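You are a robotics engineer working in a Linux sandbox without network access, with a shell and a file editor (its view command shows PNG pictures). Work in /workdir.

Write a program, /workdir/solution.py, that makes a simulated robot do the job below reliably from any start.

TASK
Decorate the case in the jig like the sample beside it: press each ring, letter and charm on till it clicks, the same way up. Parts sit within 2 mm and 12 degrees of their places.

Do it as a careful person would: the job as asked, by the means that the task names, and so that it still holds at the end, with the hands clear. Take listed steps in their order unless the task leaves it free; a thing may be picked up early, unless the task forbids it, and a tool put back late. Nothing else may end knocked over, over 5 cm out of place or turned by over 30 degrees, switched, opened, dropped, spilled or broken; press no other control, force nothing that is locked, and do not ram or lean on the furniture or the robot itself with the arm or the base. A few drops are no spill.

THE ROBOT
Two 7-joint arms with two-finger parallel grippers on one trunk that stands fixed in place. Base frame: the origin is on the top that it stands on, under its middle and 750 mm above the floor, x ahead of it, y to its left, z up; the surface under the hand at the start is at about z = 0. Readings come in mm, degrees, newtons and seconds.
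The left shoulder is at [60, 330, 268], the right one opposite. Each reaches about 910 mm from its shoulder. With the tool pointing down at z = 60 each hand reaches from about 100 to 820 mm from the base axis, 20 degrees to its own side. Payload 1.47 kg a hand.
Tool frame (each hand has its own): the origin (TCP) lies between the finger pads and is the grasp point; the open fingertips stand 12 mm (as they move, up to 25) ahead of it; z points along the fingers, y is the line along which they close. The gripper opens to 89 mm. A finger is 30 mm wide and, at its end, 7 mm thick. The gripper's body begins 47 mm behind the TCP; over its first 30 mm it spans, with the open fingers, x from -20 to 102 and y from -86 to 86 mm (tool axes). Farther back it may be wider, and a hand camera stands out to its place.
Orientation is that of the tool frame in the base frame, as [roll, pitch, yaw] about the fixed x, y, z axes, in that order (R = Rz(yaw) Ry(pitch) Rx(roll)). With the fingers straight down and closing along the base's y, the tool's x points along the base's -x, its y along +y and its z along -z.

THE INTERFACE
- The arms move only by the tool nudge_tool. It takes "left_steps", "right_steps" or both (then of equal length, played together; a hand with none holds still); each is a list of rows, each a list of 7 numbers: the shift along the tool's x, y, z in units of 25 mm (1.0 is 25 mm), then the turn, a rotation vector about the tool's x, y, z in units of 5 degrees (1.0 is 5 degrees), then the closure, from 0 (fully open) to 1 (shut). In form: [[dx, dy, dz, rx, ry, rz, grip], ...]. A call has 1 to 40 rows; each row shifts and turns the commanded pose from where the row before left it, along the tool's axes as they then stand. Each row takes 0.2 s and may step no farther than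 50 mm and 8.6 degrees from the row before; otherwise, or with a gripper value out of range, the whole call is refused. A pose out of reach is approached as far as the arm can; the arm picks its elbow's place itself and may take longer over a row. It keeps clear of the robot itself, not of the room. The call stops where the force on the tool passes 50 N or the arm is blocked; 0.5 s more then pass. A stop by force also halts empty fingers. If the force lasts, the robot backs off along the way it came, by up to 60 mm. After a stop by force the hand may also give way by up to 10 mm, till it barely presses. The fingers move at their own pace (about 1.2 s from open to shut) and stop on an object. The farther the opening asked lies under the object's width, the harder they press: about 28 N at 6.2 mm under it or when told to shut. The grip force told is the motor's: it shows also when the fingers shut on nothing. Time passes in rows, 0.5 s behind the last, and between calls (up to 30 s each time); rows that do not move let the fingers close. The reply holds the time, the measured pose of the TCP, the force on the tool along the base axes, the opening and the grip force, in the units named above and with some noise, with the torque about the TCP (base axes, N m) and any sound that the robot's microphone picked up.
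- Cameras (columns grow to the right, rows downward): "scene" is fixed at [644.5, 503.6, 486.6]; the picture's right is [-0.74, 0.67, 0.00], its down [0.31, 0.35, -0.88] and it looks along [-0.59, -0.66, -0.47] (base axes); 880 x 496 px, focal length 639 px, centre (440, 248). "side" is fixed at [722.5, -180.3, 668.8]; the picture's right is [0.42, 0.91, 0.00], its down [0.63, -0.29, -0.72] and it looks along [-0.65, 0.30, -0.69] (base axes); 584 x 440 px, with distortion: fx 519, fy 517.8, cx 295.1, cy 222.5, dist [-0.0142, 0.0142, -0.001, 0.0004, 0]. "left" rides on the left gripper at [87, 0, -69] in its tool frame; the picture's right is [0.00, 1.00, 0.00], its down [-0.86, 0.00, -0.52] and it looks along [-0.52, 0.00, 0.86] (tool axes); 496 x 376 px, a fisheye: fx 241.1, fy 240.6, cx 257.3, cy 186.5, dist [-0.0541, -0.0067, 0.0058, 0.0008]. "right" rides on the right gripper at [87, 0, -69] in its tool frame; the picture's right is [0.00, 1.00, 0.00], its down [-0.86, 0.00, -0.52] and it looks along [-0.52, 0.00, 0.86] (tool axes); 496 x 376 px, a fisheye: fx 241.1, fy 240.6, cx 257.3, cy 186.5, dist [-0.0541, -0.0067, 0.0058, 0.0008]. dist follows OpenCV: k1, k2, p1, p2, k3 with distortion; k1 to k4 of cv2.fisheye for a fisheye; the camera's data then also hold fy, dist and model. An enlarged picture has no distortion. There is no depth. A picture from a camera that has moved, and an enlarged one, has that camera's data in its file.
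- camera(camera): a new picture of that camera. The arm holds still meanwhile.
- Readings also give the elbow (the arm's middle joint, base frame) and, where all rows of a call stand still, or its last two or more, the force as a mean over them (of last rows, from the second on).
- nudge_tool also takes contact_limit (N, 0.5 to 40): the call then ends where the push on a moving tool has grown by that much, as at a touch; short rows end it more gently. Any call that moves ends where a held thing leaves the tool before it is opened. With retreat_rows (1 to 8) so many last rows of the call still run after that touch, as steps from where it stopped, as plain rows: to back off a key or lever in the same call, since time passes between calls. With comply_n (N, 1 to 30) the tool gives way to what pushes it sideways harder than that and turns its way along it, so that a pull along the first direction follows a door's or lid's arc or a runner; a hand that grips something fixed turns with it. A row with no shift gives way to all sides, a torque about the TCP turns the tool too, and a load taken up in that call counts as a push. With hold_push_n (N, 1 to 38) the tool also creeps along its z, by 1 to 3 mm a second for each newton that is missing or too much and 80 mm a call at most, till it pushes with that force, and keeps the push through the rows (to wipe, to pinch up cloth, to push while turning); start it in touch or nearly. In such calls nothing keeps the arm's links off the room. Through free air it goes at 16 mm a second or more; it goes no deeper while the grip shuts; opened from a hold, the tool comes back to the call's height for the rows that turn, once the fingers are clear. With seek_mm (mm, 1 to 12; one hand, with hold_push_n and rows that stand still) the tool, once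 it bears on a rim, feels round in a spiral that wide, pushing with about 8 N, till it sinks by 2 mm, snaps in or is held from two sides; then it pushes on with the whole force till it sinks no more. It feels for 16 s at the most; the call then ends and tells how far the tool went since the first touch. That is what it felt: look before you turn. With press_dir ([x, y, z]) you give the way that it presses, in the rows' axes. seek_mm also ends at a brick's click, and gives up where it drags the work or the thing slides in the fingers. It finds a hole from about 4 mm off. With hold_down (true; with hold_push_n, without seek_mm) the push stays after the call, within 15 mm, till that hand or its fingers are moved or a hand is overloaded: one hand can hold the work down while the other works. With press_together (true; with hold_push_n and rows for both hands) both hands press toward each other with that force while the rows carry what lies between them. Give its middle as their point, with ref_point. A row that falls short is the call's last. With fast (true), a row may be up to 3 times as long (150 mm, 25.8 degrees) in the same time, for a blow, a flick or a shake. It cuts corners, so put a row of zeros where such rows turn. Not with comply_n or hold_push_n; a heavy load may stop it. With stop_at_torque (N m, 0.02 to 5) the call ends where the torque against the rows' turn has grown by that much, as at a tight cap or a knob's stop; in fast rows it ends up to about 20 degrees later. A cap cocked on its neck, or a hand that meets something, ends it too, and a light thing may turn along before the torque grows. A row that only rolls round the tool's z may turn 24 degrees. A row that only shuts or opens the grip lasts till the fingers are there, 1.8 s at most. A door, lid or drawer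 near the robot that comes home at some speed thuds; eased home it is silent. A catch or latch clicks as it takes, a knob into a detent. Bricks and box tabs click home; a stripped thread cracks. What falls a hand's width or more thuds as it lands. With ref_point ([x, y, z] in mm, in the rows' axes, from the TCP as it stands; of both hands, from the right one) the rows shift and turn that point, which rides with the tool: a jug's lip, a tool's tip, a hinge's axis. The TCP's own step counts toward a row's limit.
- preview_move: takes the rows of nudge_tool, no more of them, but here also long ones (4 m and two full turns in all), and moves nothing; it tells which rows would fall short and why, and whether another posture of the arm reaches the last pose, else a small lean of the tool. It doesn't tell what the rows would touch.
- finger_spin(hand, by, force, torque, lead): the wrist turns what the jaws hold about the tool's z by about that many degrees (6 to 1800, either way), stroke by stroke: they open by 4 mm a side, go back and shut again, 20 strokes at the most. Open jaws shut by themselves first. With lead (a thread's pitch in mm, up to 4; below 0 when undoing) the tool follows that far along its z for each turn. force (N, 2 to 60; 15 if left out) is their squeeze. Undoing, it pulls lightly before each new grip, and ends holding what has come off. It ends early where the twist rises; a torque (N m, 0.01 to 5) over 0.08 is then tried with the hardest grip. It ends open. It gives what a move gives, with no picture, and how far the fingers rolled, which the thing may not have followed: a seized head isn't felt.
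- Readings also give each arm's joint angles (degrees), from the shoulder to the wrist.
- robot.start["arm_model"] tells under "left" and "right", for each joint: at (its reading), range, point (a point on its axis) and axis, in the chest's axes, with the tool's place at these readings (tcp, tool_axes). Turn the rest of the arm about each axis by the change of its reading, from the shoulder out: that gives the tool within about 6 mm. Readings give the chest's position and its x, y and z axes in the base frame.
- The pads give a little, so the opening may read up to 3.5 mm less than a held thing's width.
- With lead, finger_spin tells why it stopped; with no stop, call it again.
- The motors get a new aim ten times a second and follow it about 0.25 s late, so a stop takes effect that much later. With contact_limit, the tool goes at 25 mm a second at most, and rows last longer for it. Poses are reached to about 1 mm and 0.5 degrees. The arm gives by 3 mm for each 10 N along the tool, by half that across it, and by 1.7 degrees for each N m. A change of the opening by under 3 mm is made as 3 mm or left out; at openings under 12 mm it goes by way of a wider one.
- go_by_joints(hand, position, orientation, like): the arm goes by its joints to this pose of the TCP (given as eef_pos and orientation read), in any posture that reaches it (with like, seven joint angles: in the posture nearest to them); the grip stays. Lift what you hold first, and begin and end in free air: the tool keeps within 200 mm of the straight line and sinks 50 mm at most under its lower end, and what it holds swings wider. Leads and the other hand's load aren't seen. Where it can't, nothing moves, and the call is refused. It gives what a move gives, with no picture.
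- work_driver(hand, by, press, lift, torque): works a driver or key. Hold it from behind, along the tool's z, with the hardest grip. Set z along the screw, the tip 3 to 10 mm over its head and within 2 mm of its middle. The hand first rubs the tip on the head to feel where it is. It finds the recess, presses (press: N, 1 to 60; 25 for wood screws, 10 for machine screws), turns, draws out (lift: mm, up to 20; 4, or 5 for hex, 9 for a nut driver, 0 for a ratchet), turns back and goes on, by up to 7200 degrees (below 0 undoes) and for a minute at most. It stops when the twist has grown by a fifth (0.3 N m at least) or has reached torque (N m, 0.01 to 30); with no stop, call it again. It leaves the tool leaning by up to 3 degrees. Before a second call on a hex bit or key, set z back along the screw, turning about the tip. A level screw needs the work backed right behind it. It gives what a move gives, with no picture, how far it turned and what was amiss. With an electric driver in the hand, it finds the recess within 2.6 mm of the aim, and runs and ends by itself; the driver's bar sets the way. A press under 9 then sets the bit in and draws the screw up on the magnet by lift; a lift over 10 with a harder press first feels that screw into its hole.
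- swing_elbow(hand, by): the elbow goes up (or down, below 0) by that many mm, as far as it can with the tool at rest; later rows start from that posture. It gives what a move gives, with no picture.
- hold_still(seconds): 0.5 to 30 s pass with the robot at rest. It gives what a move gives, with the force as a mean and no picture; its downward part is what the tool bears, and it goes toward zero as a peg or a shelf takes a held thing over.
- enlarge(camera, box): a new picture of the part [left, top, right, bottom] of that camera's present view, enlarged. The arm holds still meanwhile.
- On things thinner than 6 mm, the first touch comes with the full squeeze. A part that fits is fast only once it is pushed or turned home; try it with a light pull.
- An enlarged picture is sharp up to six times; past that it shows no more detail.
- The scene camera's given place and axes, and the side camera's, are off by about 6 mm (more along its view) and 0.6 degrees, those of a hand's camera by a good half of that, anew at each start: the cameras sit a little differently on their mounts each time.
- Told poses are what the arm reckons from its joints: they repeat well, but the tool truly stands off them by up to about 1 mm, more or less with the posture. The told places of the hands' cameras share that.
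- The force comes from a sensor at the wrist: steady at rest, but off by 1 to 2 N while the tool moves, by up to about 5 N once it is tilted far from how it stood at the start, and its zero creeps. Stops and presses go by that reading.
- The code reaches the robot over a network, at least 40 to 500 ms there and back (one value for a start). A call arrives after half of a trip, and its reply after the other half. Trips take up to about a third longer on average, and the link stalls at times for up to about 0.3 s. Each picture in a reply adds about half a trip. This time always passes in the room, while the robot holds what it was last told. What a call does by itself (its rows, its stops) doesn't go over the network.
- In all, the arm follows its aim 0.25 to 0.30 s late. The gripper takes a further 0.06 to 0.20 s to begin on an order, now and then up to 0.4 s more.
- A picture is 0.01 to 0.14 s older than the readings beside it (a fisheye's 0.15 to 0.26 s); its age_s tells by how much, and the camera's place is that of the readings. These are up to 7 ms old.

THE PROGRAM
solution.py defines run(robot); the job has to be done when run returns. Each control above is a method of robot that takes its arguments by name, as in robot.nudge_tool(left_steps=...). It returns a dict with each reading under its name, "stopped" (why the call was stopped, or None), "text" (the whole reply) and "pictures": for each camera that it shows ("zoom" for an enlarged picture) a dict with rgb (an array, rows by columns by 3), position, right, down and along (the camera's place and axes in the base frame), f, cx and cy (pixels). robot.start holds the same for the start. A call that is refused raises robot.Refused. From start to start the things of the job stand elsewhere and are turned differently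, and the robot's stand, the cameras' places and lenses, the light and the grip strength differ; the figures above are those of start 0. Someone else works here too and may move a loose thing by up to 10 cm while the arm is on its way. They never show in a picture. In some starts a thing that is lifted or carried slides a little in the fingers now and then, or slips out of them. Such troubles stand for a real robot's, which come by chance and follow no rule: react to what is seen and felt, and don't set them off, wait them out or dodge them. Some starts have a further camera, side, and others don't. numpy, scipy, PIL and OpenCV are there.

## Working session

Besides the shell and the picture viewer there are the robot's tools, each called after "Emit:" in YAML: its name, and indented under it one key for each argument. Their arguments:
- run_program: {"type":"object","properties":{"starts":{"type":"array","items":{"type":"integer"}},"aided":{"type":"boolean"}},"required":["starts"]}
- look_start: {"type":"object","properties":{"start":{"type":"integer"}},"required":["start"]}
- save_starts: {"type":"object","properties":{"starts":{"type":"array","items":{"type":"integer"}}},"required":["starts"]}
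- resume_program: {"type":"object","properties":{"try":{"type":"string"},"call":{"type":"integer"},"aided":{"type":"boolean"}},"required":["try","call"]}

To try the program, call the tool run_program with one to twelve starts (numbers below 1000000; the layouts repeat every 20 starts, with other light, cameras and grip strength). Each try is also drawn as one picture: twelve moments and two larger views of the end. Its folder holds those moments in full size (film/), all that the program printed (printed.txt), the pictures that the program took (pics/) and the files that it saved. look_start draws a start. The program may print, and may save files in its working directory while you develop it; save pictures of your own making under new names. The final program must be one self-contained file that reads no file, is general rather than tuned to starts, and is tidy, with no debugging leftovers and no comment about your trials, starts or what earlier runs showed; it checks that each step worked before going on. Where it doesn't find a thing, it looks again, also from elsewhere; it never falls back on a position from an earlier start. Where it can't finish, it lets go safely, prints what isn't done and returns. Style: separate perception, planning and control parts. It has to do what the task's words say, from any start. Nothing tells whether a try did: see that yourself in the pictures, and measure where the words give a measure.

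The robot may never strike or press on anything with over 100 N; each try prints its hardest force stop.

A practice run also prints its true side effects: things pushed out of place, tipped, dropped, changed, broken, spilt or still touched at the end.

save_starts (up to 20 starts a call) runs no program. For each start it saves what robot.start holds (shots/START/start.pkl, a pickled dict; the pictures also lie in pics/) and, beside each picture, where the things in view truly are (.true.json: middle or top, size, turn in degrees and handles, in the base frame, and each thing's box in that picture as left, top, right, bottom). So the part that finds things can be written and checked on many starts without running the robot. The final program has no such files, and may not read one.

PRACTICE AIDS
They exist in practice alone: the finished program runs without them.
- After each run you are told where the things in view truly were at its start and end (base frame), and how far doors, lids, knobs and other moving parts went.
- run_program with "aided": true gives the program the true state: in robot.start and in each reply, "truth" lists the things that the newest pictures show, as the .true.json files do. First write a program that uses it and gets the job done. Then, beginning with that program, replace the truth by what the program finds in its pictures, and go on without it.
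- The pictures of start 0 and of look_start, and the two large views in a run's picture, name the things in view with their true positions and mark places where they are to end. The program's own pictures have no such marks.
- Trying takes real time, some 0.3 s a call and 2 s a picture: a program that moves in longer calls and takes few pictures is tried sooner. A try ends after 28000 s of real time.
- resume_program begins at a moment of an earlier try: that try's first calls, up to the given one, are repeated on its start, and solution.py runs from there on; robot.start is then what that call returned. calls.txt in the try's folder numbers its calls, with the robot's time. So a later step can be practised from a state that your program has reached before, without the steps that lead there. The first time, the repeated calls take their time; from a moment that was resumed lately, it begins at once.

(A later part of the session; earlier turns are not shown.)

```bash
cd /workdir && cat src/a_head.py src/b_view.py src/c_shapes.py src/d_edges.py src/e_cases.py
```

```text
"""Decorate the case in the jig like the sample beside it.

Perception fits edge models of the cases, studs and parts to the hand cameras'
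pictures. Planning matches loose parts to the sample and finds an order and grips
that leave room for the fingers. Control picks each part, finds its stud by sight
and touch, and presses until the click is heard.
"""
import re
from contextlib import suppress
from dataclasses import dataclass, field, replace
from functools import cached_property
from itertools import cycle, permutations, product
from operator import itemgetter

import cv2
import numpy as np
from scipy.ndimage import map_coordinates
from scipy.optimize import least_squares, minimize
from scipy.spatial.transform import Rotation

# Lengths are in mm, angles in degrees and forces in N, in the robot's base frame.

HANDS = ("left", "right")
TOOL_DOWN = np.diag([-1.0, 1.0, -1.0])
MAX_OPENING = 89.0
FINGER_WIDTH, FINGER_THICKNESS = 30.0, 7.0
TIP_REACH = 24.6                # fingertips ahead of the TCP at small openings
CAMERA_AHEAD = 87.0             # a hand's camera from its TCP, along the tool's x
TOUCH = 4.5                     # the push that counts as a touch
UP = np.array([0.0, 0.0, 1.0])


def turn(yaw):
    """Rotation about the vertical."""
    return Rotation.from_euler("z", yaw, degrees=True).as_matrix()


def wrap(angle, period=360.0):
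    """The angle of least size that equals this one, given the period."""
    return (angle + period / 2) % period - period / 2


def heading(vector):
    return np.degrees(np.arctan2(vector[1], vector[0]))


def distance(a, b):
    """Level distance."""
    return float(np.hypot(a[0] - b[0], a[1] - b[1]))


def at_height(point, z):
    return np.array([point[0], point[1], z], float)


@dataclass
class Pose:
    """A rigid placement: where a frame's origin is and how its axes lie."""
    p: np.ndarray
    R: np.ndarray

    @staticmethod
    def level(p, yaw):
        return Pose(np.array(p, float), turn(yaw))

    @property
    def yaw(self):
        return heading(self.R[:, 0])

    def apply(self, points):
        return np.asarray(points) @ self.R.T + self.p

    def inverse(self):
        return Pose(-self.R.T @ self.p, self.R.T)

    def __matmul__(self, other):
        return Pose(self.apply(other.p), self.R @ other.R)

    def shifted(self, shift):
        return Pose(self.p + shift, self.R)

    def moved(self, step):
        """Shifted by step[:3] and turned about its own origin by the rotation vector step[3:]."""
        spin = Rotation.from_rotvec(np.array(step[3:], float), degrees=True).as_matrix()
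        return Pose(self.p + step[:3], spin @ self.R)


IDENTITY = Pose(np.zeros(3), np.eye(3))


# ---------------------------------------------------------------- perception: pictures

class View:
    """A picture with its camera; `mount` corrects the camera's told pose."""

    def __init__(self, picture, mount=None):
        self.rgb = np.ascontiguousarray(picture["rgb"], np.uint8)
        axes = np.column_stack([picture["right"], picture["down"], picture["along"]])
        self.told = Pose(np.array(picture["position"], float), Rotation.from_matrix(axes).as_matrix())
        self.camera = self.told if mount is None else self.told @ mount
        self.focal = np.array([picture["f"], picture.get("fy", picture["f"])], float)
        self.centre = np.array([picture["cx"], picture["cy"]], float) - 0.5
        self.fisheye = np.array(picture["dist"], float) if picture.get("model") == "fisheye" else None

    def project(self, points):
        local = (np.asarray(points, float) - self.camera.p) @ self.camera.R
        if self.fisheye is None:
            flat = local[..., :2] / np.maximum(local[..., 2:], 1e-3)
        else:
            off_axis = np.linalg.norm(local[..., :2], axis=-1, keepdims=True) + 1e-9
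            angle = np.minimum(np.arctan2(off_axis, local[..., 2:]), 1.6)
            bend = 1 + sum(k * angle ** (2 * i + 2) for i, k in enumerate(self.fisheye))
            flat = local[..., :2] / off_axis * angle * bend
        return flat * self.focal + self.centre

    def shows(self, pixels, margin=3):
        height, width = self.rgb.shape[:2]
        return np.all((pixels >= margin) & (pixels < [width - margin, height - margin]), axis=-1)

    def rectified(self, pose, half, scale):
        """The plane z = 0 of `pose` as seen from above, with a mask of what the picture covers.

        Columns run along the pose's x and rows along its y, `scale` pixels to the mm."""
        xs, ys = (np.arange(-round(h * scale), round(h * scale) + 1) / scale for h in half)
        grid = np.stack([*np.meshgrid(xs, ys), np.zeros((len(ys), len(xs)))], axis=-1)
        pixels = self.project(pose.apply(grid)).astype(np.float32)
        source_scale = self.focal[0] / np.linalg.norm(pose.p - self.camera.p)
        source = self.rgb
        if source_scale > 1.3 * scale:
            source = cv2.GaussianBlur(source, (0, 0), 0.4 * source_scale / scale)
        return cv2.remap(source, pixels[..., 0], pixels[..., 1], cv2.INTER_LINEAR), self.shows(pixels)



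# ---------------------------------------------------------------- perception: shapes

def polygon(radii, corners):
    """Corners at even angles round the origin, their radii taken in turn from `radii`."""
    angles = np.arange(corners) * 2 * np.pi / corners
    return np.resize(radii, corners)[:, None] * np.column_stack([np.cos(angles), np.sin(angles)])


def heart_outline(length, width):
    t = np.linspace(0, 2 * np.pi, 60, endpoint=False)
    curve = np.column_stack([13 * np.cos(t) - 5 * np.cos(2 * t) - 2 * np.cos(3 * t) - np.cos(4 * t), np.sin(t) ** 3])
    low, high = curve.min(axis=0), curve.max(axis=0)
    return (curve - (low + high) / 2) / (high - low) * [length, width]


def flower_outline(radius, petal_radius):
    off_petal = np.radians(wrap(np.arange(72) * 5.0, 60))
    reach = radius - petal_radius
    bulge = np.sqrt(np.maximum(petal_radius ** 2 - (reach * np.sin(off_petal)) ** 2, 0))
    return polygon(reach * np.cos(off_petal) + bulge, 72)


@dataclass(eq=False)
class Shape:
    """A kind of thing: an outline lofted through rings of (scale, depth), from the middle of its top outward.

    The origin is the middle of the top. `creases` always show as lines, `flanks` only where they bound the shape."""
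    name: str
    corners: np.ndarray
    height: float
    creases: list
    flanks: list = ()
    period: float = 0           # the least turn that maps the outline onto itself; 0 if it is round
    grips: tuple = ()           # directions in its own axes along which the fingers can close on it
    shade: int = 0              # 1 if it is always lighter than what is around it, -1 if darker

    def __post_init__(self):
        loop = np.vstack([self.corners, self.corners[:1]])
        run = np.concatenate([[0], np.cumsum(np.linalg.norm(np.diff(loop, axis=0), axis=1))])
        points = np.column_stack([np.interp(np.linspace(0, run[-1], 121), run, loop[:, axis]) for axis in (0, 1)])
        along = np.diff(points, axis=0)
        self.outline = (points[1:] + points[:-1]) / 2
        self.tangents = along / np.linalg.norm(along, axis=1, keepdims=True)
        self.radius = np.linalg.norm(self.corners, axis=1).max()

    def visible_edges(self, eye):
        """Points and directions of the edges that are seen from `eye`, all in the shape's axes."""
        profile = np.array([(0, 0), *self.creases, *self.flanks], float)
        outward = self.tangents[:, ::-1] * [1, -1]
        rings = np.array([np.column_stack([self.outline * scale, np.full(len(outward), -depth)])
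                          for scale, depth in profile[1:]])
        faces = np.array([np.column_stack([outward * sink, np.sum(outward * self.outline, axis=1) * growth])
                          for growth, sink in np.diff(profile, axis=0)])
        seen = np.sum(faces * (eye - rings), axis=2) > 0
        seen[len(self.creases):-1] &= ~seen[len(self.creases) + 1:]
        return rings[seen], np.pad(self.tangents, ((0, 0), (0, 1)))[np.nonzero(seen)[1]]


STUD = Shape("stud", polygon(2.1, 48), 3, [(1, 0)], shade=1)
BOSS = Shape("lens boss", polygon(4.15, 48), 3, [(1, 0)], shade=-1)
RING = Shape("lens ring", polygon(9, 48), 6, [(0.66, 0), (0.89, 0)], [(0.98, 6)], grips=(0, 90))
LETTER = Shape("letter", polygon(7.5 * 2 ** 0.5, 8)[1::2], 8, [(0.97, 0.8)],
               [(1, 1.5), (1, 6.5), (0.95, 7.5), (0.9, 7.8)], 90, (0, 90))
PART_SHAPES = (
    RING,
    LETTER,
    Shape("ring holder", polygon(13.5, 48), 8, [(0.7, 0), (0.925, 0), (0.925, 2), (1, 2.9)], grips=(0, 90)),
    Shape("gem", polygon(8.5, 12), 8, [(0.53, 0), (1, 3.85)], [(1, 8)], 30, (15, 75, 105, 165)),
    Shape("star", polygon([11, 5.5], 10), 8, [(1, 0)], [(1, 4)], 72, (0, 72, 144)),
    Shape("heart", heart_outline(16.8, 18.8) - [0.45, 0], 8, [(1, 0)], [(1, 4)], 360, (0,)),
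    Shape("flower", flower_outline(9.3, 3.3), 8, [(1, 0)], [(1, 4)], 60, (30, 90, 150)),
)


# ---------------------------------------------------------------- perception: finding shapes by their edges

@dataclass
class Sighting:
    """A shape fitted to one picture; `score` runs from 0 to 1."""
    shape: Shape
    pose: Pose
    score: float
    view: View


def gradients(image, blur):
    smooth = cv2.GaussianBlur(image.astype(np.float32), (0, 0), blur)
    return cv2.Sobel(smooth, cv2.CV_32F, 1, 0), cv2.Sobel(smooth, cv2.CV_32F, 0, 1)


def edge_field(image, blur):
    """Structure of a colour picture's edges: the gradient's squares xx, xy and yy at each pixel."""
    gx, gy = gradients(image, blur)
    return [(a * b).sum(axis=2) for a, b in ((gx, gx), (gx, gy), (gy, gy))]


def peak_offset(left, middle, right):
    return 0.5 * (right - left) / max(2 * middle - left - right, 1e-6)


class Patch:
    """A level part of a picture, seen from above, in which shapes are searched for."""

    def __init__(self, view, pose, half, scale):
        self.view, self.pose, self.scale = view, pose, scale
        self.image, self.covered = view.rectified(pose, half, scale)
        self.middle = (np.array(self.image.shape[1::-1]) - 1) / 2

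    def colours(self, pose, offsets):
        """The colours at level offsets from a pose."""
        places = self.pose.inverse().apply(pose.apply(np.pad(offsets, ((0, 0), (0, 1)))))
        columns, rows = np.clip(np.rint(places[:, :2] * self.scale + self.middle), 0, 2 * self.middle).astype(int).T
        return self.image[rows, columns] * self.covered[rows, columns, None].astype(float)

    def normalised(self, field, strength):
        """A field of edge directions in which every edge well above the grain counts the same."""
        grain = np.median(strength[self.covered]) if self.covered.any() else 0.0
        return (field * (self.covered / (strength + 5 * grain + 1))[..., None]).astype(np.float32)

    @cached_property
    def lines(self):
        """Edge directions by their doubled angles, whichever side is the lighter."""
        xx, xy, yy = edge_field(self.image, 1.0)
        return self.normalised(np.dstack([xx - yy, 2 * xy]), xx + yy)

    @cached_property
    def slopes(self):
        """Edge directions, pointing to the lighter side."""
        slope = np.dstack(gradients(self.image.mean(axis=2), 1.0))
        size = np.linalg.norm(slope, axis=2)
        return self.normalised(slope * size[..., None], size ** 2)

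    def agreement(self, shape, yaw):
        """For each pixel, how well the edges around it follow the shape's when it stands there."""
        eye = turn(-yaw) @ self.pose.inverse().apply(self.view.camera.p)
        points, tangents = shape.visible_edges(eye)
        points = eye + (points - eye) * eye[2] / (eye[2] - points[:, 2:])
        pixels = np.rint((points @ turn(yaw).T)[:, :2] * self.scale).astype(int)
        inward = np.arctan2(tangents[:, 1], tangents[:, 0]) + np.radians(yaw + 90)
        field, angles, sign = (self.slopes, inward, shape.shade) if shape.shade else (self.lines, 2 * inward, 1)
        reach = np.abs(pixels).max()
        kernel = np.zeros((2 * reach + 1, 2 * reach + 1, 2), np.float32)
        np.add.at(kernel, (pixels[:, 1] + reach, pixels[:, 0] + reach),
                  np.column_stack([np.cos(angles), np.sin(angles)]) * sign / len(points))
        return cv2.matchTemplate(np.pad(field, ((reach, reach), (reach, reach), (0, 0))), kernel, cv2.TM_CCORR)

    def search(self, shape, count=1, within=np.inf):
        """The best places for a shape no farther than `within` from the patch's middle, best first."""
        yaws = np.arange(0, shape.period or 1, 6.0 if shape.period < 360 else 9.0)
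        maps = np.array([self.agreement(shape, yaw) for yaw in yaws])
        best, found = maps.max(axis=0), []
        rows, columns = np.indices(best.shape)
        left = np.where(np.hypot(columns - self.middle[0], rows - self.middle[1]) <= within * self.scale, best, -2)
        left = np.pad(left[1:-1, 1:-1], 1, constant_values=-3)
        for _ in range(count):
            row, column = np.unravel_index(left.argmax(), left.shape)
            fine = np.clip([peak_offset(*best[row, column - 1:column + 2]),
                            peak_offset(*best[row - 1:row + 2, column])], -0.5, 0.5)
            place = at_height(([column, row] + fine - self.middle) / self.scale, 0)
            pose = self.pose @ Pose.level(place, yaws[maps[:, row, column].argmax()])
            found.append(Sighting(shape, pose, float(left[row, column]), self.view))
            cv2.circle(left, (int(column), int(row)), round((shape.radius + 4) * self.scale), -2, -1)
        return found


def refine(sighting, freedom=None):
    """Move a sighting to where its edges fit best; the rows of `freedom` are the steps it may take."""
    shape, view, pose = sighting.shape, sighting.view, sighting.pose
    if freedom is None:
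        freedom = np.diag([1.0, 1, 0, 0, 0, 6])[[0, 1, 5] if shape.period else [0, 1]]
    points, tangents = shape.visible_edges(pose.inverse().apply(view.camera.p))
    pixels = view.project(pose.apply(points))
    along = view.project(pose.apply(points + 0.1 * tangents)) - pixels
    nx, ny = (along[:, ::-1] * [1, -1] / np.linalg.norm(along, axis=1, keepdims=True)).T
    across = np.column_stack([nx * nx, 2 * nx * ny, ny * ny])
    pixels_per_mm = view.focal[0] / np.linalg.norm(pose.p - view.camera.p)
    step = np.zeros(len(freedom))
    for blur in (0.3, 0.12):
        edges = edge_field(view.rgb, max(blur * pixels_per_mm, 0.8))
        noise = np.median(edges[0] + edges[2]) + 1

        def strengths(step):
            at = view.project(pose.moved(step @ freedom).apply(points))
            sampled = np.column_stack([map_coordinates(layer, at.T[::-1], order=1) for layer in edges])
            return np.sum(sampled * across, axis=1) / noise, (sampled[:, 0] + sampled[:, 2]) / noise

        simplex = step + np.vstack([np.zeros(len(step)), np.eye(len(step)) * blur])
        step = minimize(lambda s: -np.mean((np.abs(strengths(s)[0]) + 4) ** 0.25), step, method="Nelder-Mead",
                        options=dict(initial_simplex=simplex, xatol=0.01, fatol=1)).x
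    aligned, total = strengths(step)
    return Sighting(shape, pose.moved(step @ freedom), float(np.mean((2 * aligned - total) / (total + 6))), view)


def triangulate(sightings):
    """The point nearest to all lines of sight, and how far the worst of them passes it."""
    eyes = np.array([s.view.camera.p for s in sightings])
    rays = np.array([s.pose.p for s in sightings]) - eyes
    rays /= np.linalg.norm(rays, axis=1, keepdims=True)
    across = np.eye(3) - rays[:, :, None] * rays[:, None, :]
    point = np.linalg.solve(across.sum(axis=0), np.einsum("nij,nj->i", across, eyes))
    return point, np.linalg.norm(np.einsum("nij,nj->ni", across, point - eyes), axis=1).max()


# ---------------------------------------------------------------- perception: the cases and their studs

CASE_SIZE = np.array([164.0, 80.0])


@dataclass
class Case:
    """A phone case; its pose lies in the middle of its top, with x along its length."""
    pose: Pose
    bare: float                 # share of its top that nothing covers

    def holds(self, point, margin=0.0):
        return bool(np.all(np.abs(self.pose.inverse().apply(point)[:2]) < CASE_SIZE / 2 + margin))

    @property
    def rim(self):
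        """Points along the edge of what the case lies in."""
        corners = (CASE_SIZE / 2 + 8) * [[1, 1], [-1, 1], [-1, -1], [1, -1]]
        sides = np.linspace(corners, np.roll(corners, 1, axis=0), 60).reshape(-1, 2)
        return self.pose.apply(np.pad(sides, ((0, 0), (0, 1))))


def find_cases(view, middle, half):
    """The lilac cases that a picture shows whole, taken to lie at the height of `middle`."""
    patch = Patch(view, Pose.level(middle, 0), half, 1.0)
    red, green, blue = np.moveaxis(cv2.GaussianBlur(patch.image.astype(np.float32), (0, 0), 1.0), 2, 0)
    lilac = (blue > 80) & (blue > 0.93 * red) & (red > green + 0.03 * blue) & (blue > 1.09 * green) & patch.covered
    joined = cv2.morphologyEx(lilac.astype(np.uint8), cv2.MORPH_CLOSE, np.ones((21, 21), np.uint8))
    joined = cv2.morphologyEx(joined, cv2.MORPH_OPEN, np.ones((15, 15), np.uint8))
    cases = []
    for contour in cv2.findContours(joined, cv2.RETR_EXTERNAL, cv2.CHAIN_APPROX_SIMPLE)[0]:
        centre, size, angle = cv2.minAreaRect(contour)
        if np.all(np.abs(np.array([max(size), min(size)]) / CASE_SIZE - 1) < 0.17):
            inside = cv2.fillPoly(np.zeros_like(joined), [cv2.convexHull(contour)], 1) > 0
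            yaw = wrap(angle + 90 * (size[1] > size[0]), 180)
            cases.append(Case(Pose.level(middle + at_height(centre - patch.middle, 0), yaw), lilac[inside].mean()))
    return cases


def find_studs(view, case):
    """The studs and lens bosses that a picture shows bare on a case."""
    patch = Patch(view, case.pose.shifted(STUD.height * UP), CASE_SIZE / 2 + 12, 5.0)
    grey = patch.image.mean(axis=2)
    case_grey = np.percentile(grey[patch.covered], 75) if patch.covered.any() else 0.0
    found = []
    for shape in (BOSS, STUD):
        for sighting in patch.search(shape, count=24):
            middle, around = (patch.colours(sighting.pose, polygon(radius, 12)).mean(axis=1) for radius in (1.5, 7.5))
            dark = middle.max() < 0.55 * around.min()
            if sighting.score > 0.55 and around.min() > 0.55 * case_grey and dark == (shape is BOSS):
                found.append(sighting)
    return found


def pair_up(points, pattern, slack, tolerance):
    """Match points to a pattern that is shifted against them by up to `slack`: the shift and the index pairs."""
    if not len(points) or not len(pattern):
        return np.zeros(2), []
    gaps = pattern[None, :, :2] - points[:, None, :2]
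    shifts = [np.zeros(2), *gaps[np.linalg.norm(gaps, axis=2) < slack]]
    shift = min(shifts, key=lambda s: np.minimum(np.linalg.norm(gaps - s, axis=2).min(axis=1), tolerance).sum())
    misses = np.linalg.norm(gaps - shift, axis=2)
    return shift, [(i, row.argmin()) for i, row in enumerate(misses) if row.min() < tolerance]


def adjust_mount(views, case):
    """Correct a hand camera's mount so that all its pictures of the case agree on where the studs are.

    Gives the mount, the studs as (shape, point) and the typical disagreement left."""
    landmarks, seen = [], []
    for view in views:
        found = find_studs(view, case)
        if len(found) < 3:
            continue
        points = np.array([sighting.pose.p for sighting in found])
        shift, pairs = pair_up(points, np.array([point for _, point in landmarks]), 20, 5)
        pairs = dict(pairs)
        for i, sighting in enumerate(found):
            if i not in pairs:
                pairs[i] = len(landmarks)
            landmarks[pairs[i]:pairs[i] + 1] = [(sighting.shape, points[i] + at_height(shift, 0))]
            seen.append((pairs[i], view.told, view.camera.inverse().apply(points[i])))
    index = np.array([i for i, _, _ in seen], int)
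    if len(seen) < 2 * len(landmarks) + 6:
        return None
    told_p, told_r = np.array([told.p for _, told, _ in seen]), np.array([told.R for _, told, _ in seen])
    rays = np.array([ray for _, _, ray in seen])
    counts = np.bincount(index)

    def spots(x):
        mount = IDENTITY.moved(x[:6])
        eyes, aims = told_p + told_r @ mount.p, np.einsum("nij,nj->ni", told_r @ mount.R, rays)
        return eyes + aims * (x[6] - eyes[:, 2:]) / aims[:, 2:]

    def residuals(x):
        hits = spots(x)
        means = np.column_stack([np.bincount(index, hits[:, axis]) / counts for axis in (0, 1)])
        return np.concatenate([(hits[:, :2] - means[index]).ravel(), x[:3] * 0.05, x[3:6] * 0.3])

    fit = least_squares(residuals, [0] * 6 + [case.pose.p[2] + STUD.height], loss="soft_l1", f_scale=0.3)
    hits = spots(fit.x)
    studs = [(shape, np.median(hits[index == i], axis=0)) for i, (shape, _) in enumerate(landmarks) if counts[i] > 1]
    return IDENTITY.moved(fit.x[:6]), studs, 1.5 * np.median(np.abs(fit.fun[:-6]))
```

```bash
cd /workdir && cat src/f_parts.py src/h_plan.py src/m_arm.py
```

```text
# ---------------------------------------------------------------- perception: parts

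PART_SCORE = 0.55               # least edge score of a part seen from near by
PLAIN_TINT = 25.0               # least chroma of a letter's face that no glare hides
FACE_HALF, FACE_SCALE = 7.0, 4.0
FACE_INNER = (slice(6, -6), slice(6, -6))


@dataclass(eq=False)
class Part:
    """A part found in pictures. `score` tells how well its edges fit; `face` shows its top, in its own axes."""
    shape: Shape
    pose: Pose
    score: float
    face: np.ndarray

    @property
    def legible(self):
        return self.shape is not LETTER or np.linalg.norm(tint(self.face)) > PLAIN_TINT

    def turned(self, angle):
        """The same part, with its axes named otherwise."""
        middle = (len(self.face) - 1) / 2
        spin = cv2.getRotationMatrix2D((middle, middle), angle, 1)
        face = cv2.warpAffine(self.face, spin, self.face.shape[:2], borderMode=cv2.BORDER_REPLICATE)
        return replace(self, pose=self.pose @ Pose.level(np.zeros(3), angle), face=face)

    def hue_likeness(self, other):
        """1 for the same hue."""
        own, others = tint(self.face), tint(other.face)
        return float(own @ others / (np.linalg.norm(own) * np.linalg.norm(others) + 1))

    def print_likeness(self, other):
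        """1 for the same print, the same way up."""
        return float(cv2.matchTemplate(self.face, other.face[FACE_INNER], cv2.TM_CCOEFF_NORMED).max())


def tint(face):
    """A face's mean colour, less its grey."""
    colour = face[FACE_INNER].mean(axis=(0, 1))
    return colour - colour.mean()


def spot_parts(view, areas, half):
    """The points at which a distant picture may show parts whose tops lie in one of these level areas."""
    patches = [Patch(view, area, half, 2.5) for area in areas]
    sightings = [sighting for patch in patches for shape in PART_SHAPES for sighting in patch.search(shape, 12)]
    apart = 13 * view.focal[0] / np.linalg.norm(areas[0].p - view.camera.p)
    points = []
    for sighting in sorted(sightings, key=lambda sighting: -sighting.score):
        pixel = view.project(sighting.pose.p)
        if sighting.score > 0.5 and all(distance(pixel, view.project(point)) > apart for point in points):
            points.append(sighting.pose.p)
    return np.reshape(points, (-1, 3))


def fit_part(views, point, slack, shapes=PART_SHAPES):
    """The upright part that pictures from different places show near a point, or None."""
    def search(shapes, point, slack):
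        half = slack + max(shape.radius for shape in shapes) + 6
        patches = [Patch(view, Pose.level(point, 0), (half, half), 4.0) for view in views]
        return [[patch.search(shape, within=slack)[0] for patch in patches] for shape in shapes]

    def quality(sightings):
        return np.mean([sighting.score for sighting in sightings])

    best = None
    for rough in sorted(search(shapes, point, slack), key=quality)[-2:]:
        middle, miss = triangulate(rough)
        if miss < 3 and abs(middle[2] - point[2]) < 45:
            fine = [refine(sighting) for sighting in search([rough[0].shape], middle, 2.5)[0]]
            if best is None or quality(fine) > quality(best):
                best = fine
    if best is None or quality(best) < PART_SCORE or triangulate(best)[1] > 1.0:
        return None
    shape, middle = best[0].shape, triangulate(best)[0]
    yaw = best[0].pose.yaw + np.mean([wrap(s.pose.yaw - best[0].pose.yaw, shape.period or 360) for s in best])
    faces = [s.view.rectified(Pose.level(s.pose.p, yaw), (FACE_HALF, FACE_HALF), FACE_SCALE)[0] for s in best]
    clearest = max(faces, key=lambda face: np.linalg.norm(tint(face)))
    return Part(shape, Pose.level(middle, yaw), quality(best), clearest.astype(np.float32))


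def fit_held(view, shape, tool, held):
    """How far a picture shows a held part from `held`, its pose in the tool's axes, if it has kept its depth."""
    guess = tool @ held
    half = shape.radius + 14
    rough = Patch(view, guess, (half, half), 4.0).search(replace(shape, period=0), within=9)[0]
    fine = refine(replace(rough, shape=shape), np.pad(tool.R.T[:2], ((0, 0), (0, 3))))
    return (tool.inverse() @ fine.pose).p - held.p


# ---------------------------------------------------------------- planning

TIP_LIFT = 1.8                  # fingertips above a held part's foot
RELEASE_GAP = 2.0               # each finger's way off a part that is let go
PICK_GAP = 4.5                  # and off one that is about to be taken
AMPLE_ROOM = 4.0                # more room around the fingers than this is no better


@dataclass(eq=False)
class Place:
    """A stud of the jig's case, in the case's axes, and the sample's part that belongs on it."""
    stud: Shape
    spot: np.ndarray
    model: Part
    yaw: float
    done: bool = False
    attempts: int = 0
    tried: list = field(default_factory=list)       # the ways of holding its part that were chosen so far

    @property
    def seated(self):
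        """The pose of its part once that is on, in the case's axes."""
        return Pose.level(at_height(self.spot, self.model.shape.height), self.yaw)

    @property
    def tip(self):
        """The pose of its stud's top, in the case's axes."""
        return Pose.level(at_height(self.spot, self.stud.height), 0)

    def __str__(self):
        return f"the {self.model.shape.name} at ({self.spot[0]:.0f}, {self.spot[1]:.0f}) mm from the case's middle"


@dataclass
class Grip:
    """How the fingers lie on a part: they close along `direction`, set aside by `offset` along their width."""
    shape: Shape
    direction: float
    offset: float

    @cached_property
    def span(self):
        extent = self.shape.corners @ turn(self.direction)[:2, 0]
        return extent.min(), extent.max()

    @property
    def width(self):
        return self.span[1] - self.span[0]

    @property
    def frame(self):
        """Midway between the fingertips, with x along their closing, in the part's axes."""
        middle = turn(self.direction) @ [sum(self.span) / 2, self.offset, TIP_LIFT - self.shape.height]
        return Pose.level(middle, self.direction)

    def tool(self, part_pose, side):
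        """The tool's pose for this grip, with the camera on one side (90) or the other (-90)."""
        return part_pose @ self.frame @ Pose(TIP_REACH * UP, turn(side) @ TOOL_DOWN)

    def room(self, part_pose, obstacles, gap):
        """How far the fingers, open by `gap` each, stay from the obstacle points that stand as high as their tips."""
        local = (part_pose @ self.frame).inverse().apply(np.reshape(obstacles, (-1, 3)))
        local = np.abs(local[local[:, 2] > -1.0])
        depth = (FINGER_THICKNESS + gap) / 2
        beyond = np.abs(local[:, :2] - [self.width / 2 + depth, 0]) - [depth, FINGER_WIDTH / 2]
        distances = np.linalg.norm(np.maximum(beyond, 0), axis=1) + np.minimum(beyond.max(axis=1), 0)
        return min(distances.min(initial=np.inf), AMPLE_ROOM)


def rim(shape, pose):
    return pose.apply(np.pad(shape.outline[::2], ((0, 0), (0, 1))))


def neighbourhood(place, places, filled=()):
    """The rims of the parts and bare studs around a place, once the places `filled` are done too."""
    return [rim(other.model.shape, other.seated) if other.done or other in filled else rim(other.stud, other.tip)
            for other in places if other is not place]


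def roomy_side(place, places, grip, length):
    """A shift of this length along the fingers' closing, to the side where they have more room."""
    obstacles = neighbourhood(place, places)
    shift = (place.seated @ grip.frame).R[:, 0] * length
    return max((shift, -shift), key=lambda shift: grip.room(place.seated.shifted(shift), obstacles, 0))


def rated_grips(place, places, filled=()):
    """All grips on a place's part with their worth, which is mostly the room that the places around leave them."""
    shape, obstacles = place.model.shape, neighbourhood(place, places, filled)
    grips = [Grip(shape, direction, offset) for direction in shape.grips for offset in (0, -3.5, 3.5, -7, 7)]
    return [(grip.room(place.seated, obstacles, RELEASE_GAP) - 0.05 * abs(grip.offset), grip) for grip in grips]


def assembly_order(places):
    """The open places in an order that leaves the fingers most room: that of taking the parts off, reversed."""
    present, order = list(places), []
    while any(not place.done for place in present):
        last = max((place for place in present if not place.done),
                   key=lambda place: max(worth for worth, _ in rated_grips(place, places, present)))
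        present.remove(last)
        order.insert(0, last)
    return order


def same_way_up(part, model, yaw):
    """The part with its axes named like the model's; where its symmetry leaves a choice, nearest to `yaw`."""
    period = part.shape.period
    if not period:
        return part.turned(yaw - part.pose.yaw)
    if part.shape is not LETTER:
        return part.turned(period * round(wrap(yaw - part.pose.yaw) / period))
    options = [part.turned(angle) for angle in (0, 90, 180, 270)]
    best = max(option.print_likeness(model) for option in options)
    return min((option for option in options if option.print_likeness(model) > best - 0.08),
               key=lambda option: abs(wrap(option.pose.yaw - yaw)))


def suits(part, model):
    """Whether a part is of the model's kind: a letter by its print and hue, another by its outline or its hue."""
    if part.shape is not model.shape:
        return False
    same_hue = part.hue_likeness(model) > 0.9
    if part.shape is LETTER:
        return same_hue and part.print_likeness(model) > 0.78
    return same_hue or part.score > 0.68


def fit_rigid(source, target):
    """The level pose that best carries points onto others."""
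    a, b = source[:, :2] - source[:, :2].mean(axis=0), target[:, :2] - target[:, :2].mean(axis=0)
    yaw = np.degrees(np.arctan2(np.sum(a[:, 0] * b[:, 1] - a[:, 1] * b[:, 0]), np.sum(a * b)))
    return Pose.level(target.mean(axis=0) - turn(yaw) @ source.mean(axis=0), yaw)


def lay_pattern(spots, points, rough):
    """The pose that lays the stud pattern onto the points seen on the sample, either way round, or None."""
    options = []
    for flip in (0, 180):
        pose = rough @ Pose.level(np.zeros(3), flip)
        options.append(pair_up(pose.apply(spots), points, 15, 4.5)[1])
    worse, pairs = sorted(options, key=len)
    if len(pairs) < max(0.6 * len(spots), len(worse) + 2):
        return None
    return fit_rigid(spots[[i for i, _ in pairs]], points[[j for _, j in pairs]])


# ---------------------------------------------------------------- control: the arms

REST_POSTURE = np.array([-30, -40, 40, 135, 20, 80, 10])    # of the left arm: its shoulder leaves the other arm room


class Setback(Exception):
    """A step didn't work out as planned."""


def tool_down(point, yaw):
    return Pose(np.array(point, float), turn(yaw) @ TOOL_DOWN)


def tool_yaw(pose):
    return wrap(pose.yaw + 180)


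class Arm:
    """One arm with its gripper and camera. `aim` is the commanded pose, from which rows are counted."""

    def __init__(self, robot, hand):
        self.robot, self.hand = robot, hand
        self.reading = robot.start
        model = robot.start["arm_model"][hand]
        self.shoulder = np.array(model["point"][0], float)
        self.wrist_sense = np.sign(model["axis"][6][2])
        self.lens = View(robot.start["pictures"][hand])
        self.lens_in_tool = self.tool.inverse() @ self.lens.told
        self.mount = IDENTITY
        self.aim = self.tool
        self.clicked = False
        self.closure = 1 - self.opening / MAX_OPENING
        side = np.sign(self.shoulder[1])
        self.rest = tool_down(at_height(self.shoulder + [250, 120 * side, 0], 300), 180)
        self.rest_posture = REST_POSTURE * np.resize([side, 1], 7)

    @property
    def tool(self):
        angles = self.reading[self.hand + "_orientation"]
        return Pose(np.array(self.reading[self.hand + "_eef_pos"], float),
                    Rotation.from_euler("xyz", angles, degrees=True).as_matrix())

    @property
    def opening(self):
        return self.reading[self.hand + "_grip_width"]

    @property
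    def holding(self):
        return self.closure == 1 and self.opening > 3

    def wrist_angle(self, pose):
        """About how far the last joint is from the middle of its range at this pose."""
        return wrap(pose.yaw - heading(pose.p - self.shoulder))

    def strain(self, pose):
        """How awkward a pose is; up to 1 is within easy reach."""
        return max(abs(distance(pose.p, self.shoulder) - 430) / 250, abs(self.wrist_angle(pose)) / 150)

    def rows(self, goals, step, twist=8.0):
        """Rows along straight lines through the goals, turning the way round that the wrist allows."""
        rows, before = [], self.aim
        wrist = self.wrist_sense * self.reading[self.hand + "_joint angles"][6]
        for start, goal in zip([self.aim, *goals], goals):
            wrist -= wrap(heading(goal.p - self.shoulder) - heading(start.p - self.shoulder))
            spin = wrap(goal.yaw - start.yaw)
            if abs(spin) > 20 or distance(start.p, goal.p) > 60:
                spin = wrap(wrist + spin) - wrist
            wrist += spin
            lean = Rotation.from_matrix((turn(spin) @ start.R).T @ goal.R).as_rotvec()
            turning = abs(spin) + np.degrees(np.linalg.norm(lean))
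            count = int(np.ceil(max(np.linalg.norm(goal.p - start.p) / step, turning / twist)))
            for share in np.linspace(0, 1, count + 1)[1:]:
                pose = Pose(start.p + share * (goal.p - start.p),
                            turn(share * spin) @ start.R @ Rotation.from_rotvec(share * lean).as_matrix())
                change, before = before.inverse() @ pose, pose
                spin_row = Rotation.from_matrix(change.R).as_rotvec(degrees=True)
                rows.append([*(change.p / 25).tolist(), *(spin_row / 5).tolist(), self.closure])
        return rows

    def still(self, count):
        return [[0.0] * 6 + [self.closure]] * count

    def send(self, rows, **options):
        """Play rows, listening for a click; gives the reason if they were stopped."""
        for first in range(0, len(rows), 40):
            self.reading = self.robot.nudge_tool(**{self.hand + "_steps": rows[first:first + 40]}, **options)
            self.clicked |= bool(re.search(r"heard.*(snap|click)", self.reading["text"]))
            if self.reading["stopped"]:
                return self.reading["stopped"]
        return None

    def way(self, *goals):
        """Waypoints through the goals that go up first and down last."""
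        waypoints = []
        for start, goal in zip([self.aim, *goals], goals):
            if abs(start.p[2] - goal.p[2]) > 10 and distance(start.p, goal.p) > 15:
                low, high = sorted([start, goal], key=lambda pose: pose.p[2])
                waypoints.append(Pose(at_height(low.p, high.p[2]), low.R))
            waypoints.append(goal)
        return waypoints

    def reaches(self, *goals):
        rows = self.rows(self.way(*goals), 150, 30)
        with suppress(self.robot.Refused):
            return not rows or "every row is in" in self.robot.preview_move(**{self.hand + "_steps": rows})["text"]
        return False

    def move(self, goal, step=40.0):
        """Go through free air."""
        stopped = self.send(self.rows(self.way(goal), step) + self.still(2))
        if not stopped and np.linalg.norm(self.tool.p - goal.p) > 1.5:
            stopped = self.send(self.still(3))
        miss = goal.inverse() @ self.tool
        miss_turn = Rotation.from_matrix(miss.R).as_rotvec(degrees=True)
        if stopped or np.linalg.norm(miss.p) > 4 or np.linalg.norm(miss_turn) > 3:
            self.aim = self.tool
            raise Setback(f"the {self.hand} arm didn't arrive ({stopped or 'out of reach'})")
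        self.aim = goal @ IDENTITY.moved(0.3 * np.concatenate([miss.p, miss_turn]))

    def feel(self, goal, limit, step=3.0):
        """Go slowly toward a pose, until the push on the tool has grown by `limit`; tells whether it did."""
        start, line = self.aim.p, goal.p - self.aim.p
        if np.linalg.norm(line) < 0.1:
            return False
        stopped = self.send(self.rows([goal], step) + self.still(1), contact_limit=limit)
        self.aim = goal
        if stopped:
            self.aim = Pose(start + line * np.dot(self.tool.p - start, line) / np.dot(line, line), goal.R)
        return bool(stopped)

    def rise(self, height, step=8.0):
        """Go straight up, if the TCP is lower than `height`."""
        if self.aim.p[2] < height - 1:
            self.move(Pose(at_height(self.aim.p, height), self.aim.R), step)

    def open_to(self, opening, now=True):
        """Set the fingers' opening, at once or with the next move."""
        self.closure = float(np.clip(1 - opening / MAX_OPENING, 0, 1))
        if now:
            self.send(self.still(1))

    def park(self):
        """Go out of the other arm's way, into a posture from which every joint has room again."""
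        if np.linalg.norm(self.aim.p - self.rest.p) < 10:
            return
        with suppress(Setback):
            self.move(self.rest)
        if self.aim.p[2] > self.rest.p[2] - 100:
            angles = Rotation.from_matrix(self.rest.R).as_euler("xyz", degrees=True)
            with suppress(self.robot.Refused):
                self.reading = self.robot.go_by_joints(hand=self.hand, position=self.rest.p.tolist(),
                                                       orientation=angles.tolist(), like=self.rest_posture.tolist())
                self.aim = self.tool

    def look_around(self):
        return View(self.robot.camera(camera=self.hand)["pictures"][self.hand], self.mount)

    def look(self, point, radius):
        """An enlarged picture of what lies within `radius` of a point."""
        self.lens.camera = self.tool @ self.lens_in_tool @ self.mount
        half = max(self.lens.focal[0] * np.arctan(radius / np.linalg.norm(point - self.lens.camera.p)), 41)
        size = np.array(self.lens.rgb.shape[1::-1])
        middle = np.clip(self.lens.project(point), half, size - half)
        box = np.clip(np.concatenate([middle - half, middle + half]), 0, np.tile(size, 2))
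        reply = self.robot.enlarge(camera=self.hand, box=[int(round(v)) for v in box])
        return View(reply["pictures"]["zoom"], self.mount)


class Crew:
    """Both arms, of which one at a time works over the table."""

    def __init__(self, robot):
        self.arms = [Arm(robot, hand) for hand in HANDS]
        self.busy = self.arms[0]

    def call(self, arm):
        for other in self.arms:
            if other is not arm:
                other.park()
        self.busy = arm
        return arm

    def nearest(self, *points):
        """The arms, that with the easier reach to all these points first."""
        return sorted(self.arms, key=lambda arm: max(abs(distance(point, arm.shoulder) - 430) for point in points))
```

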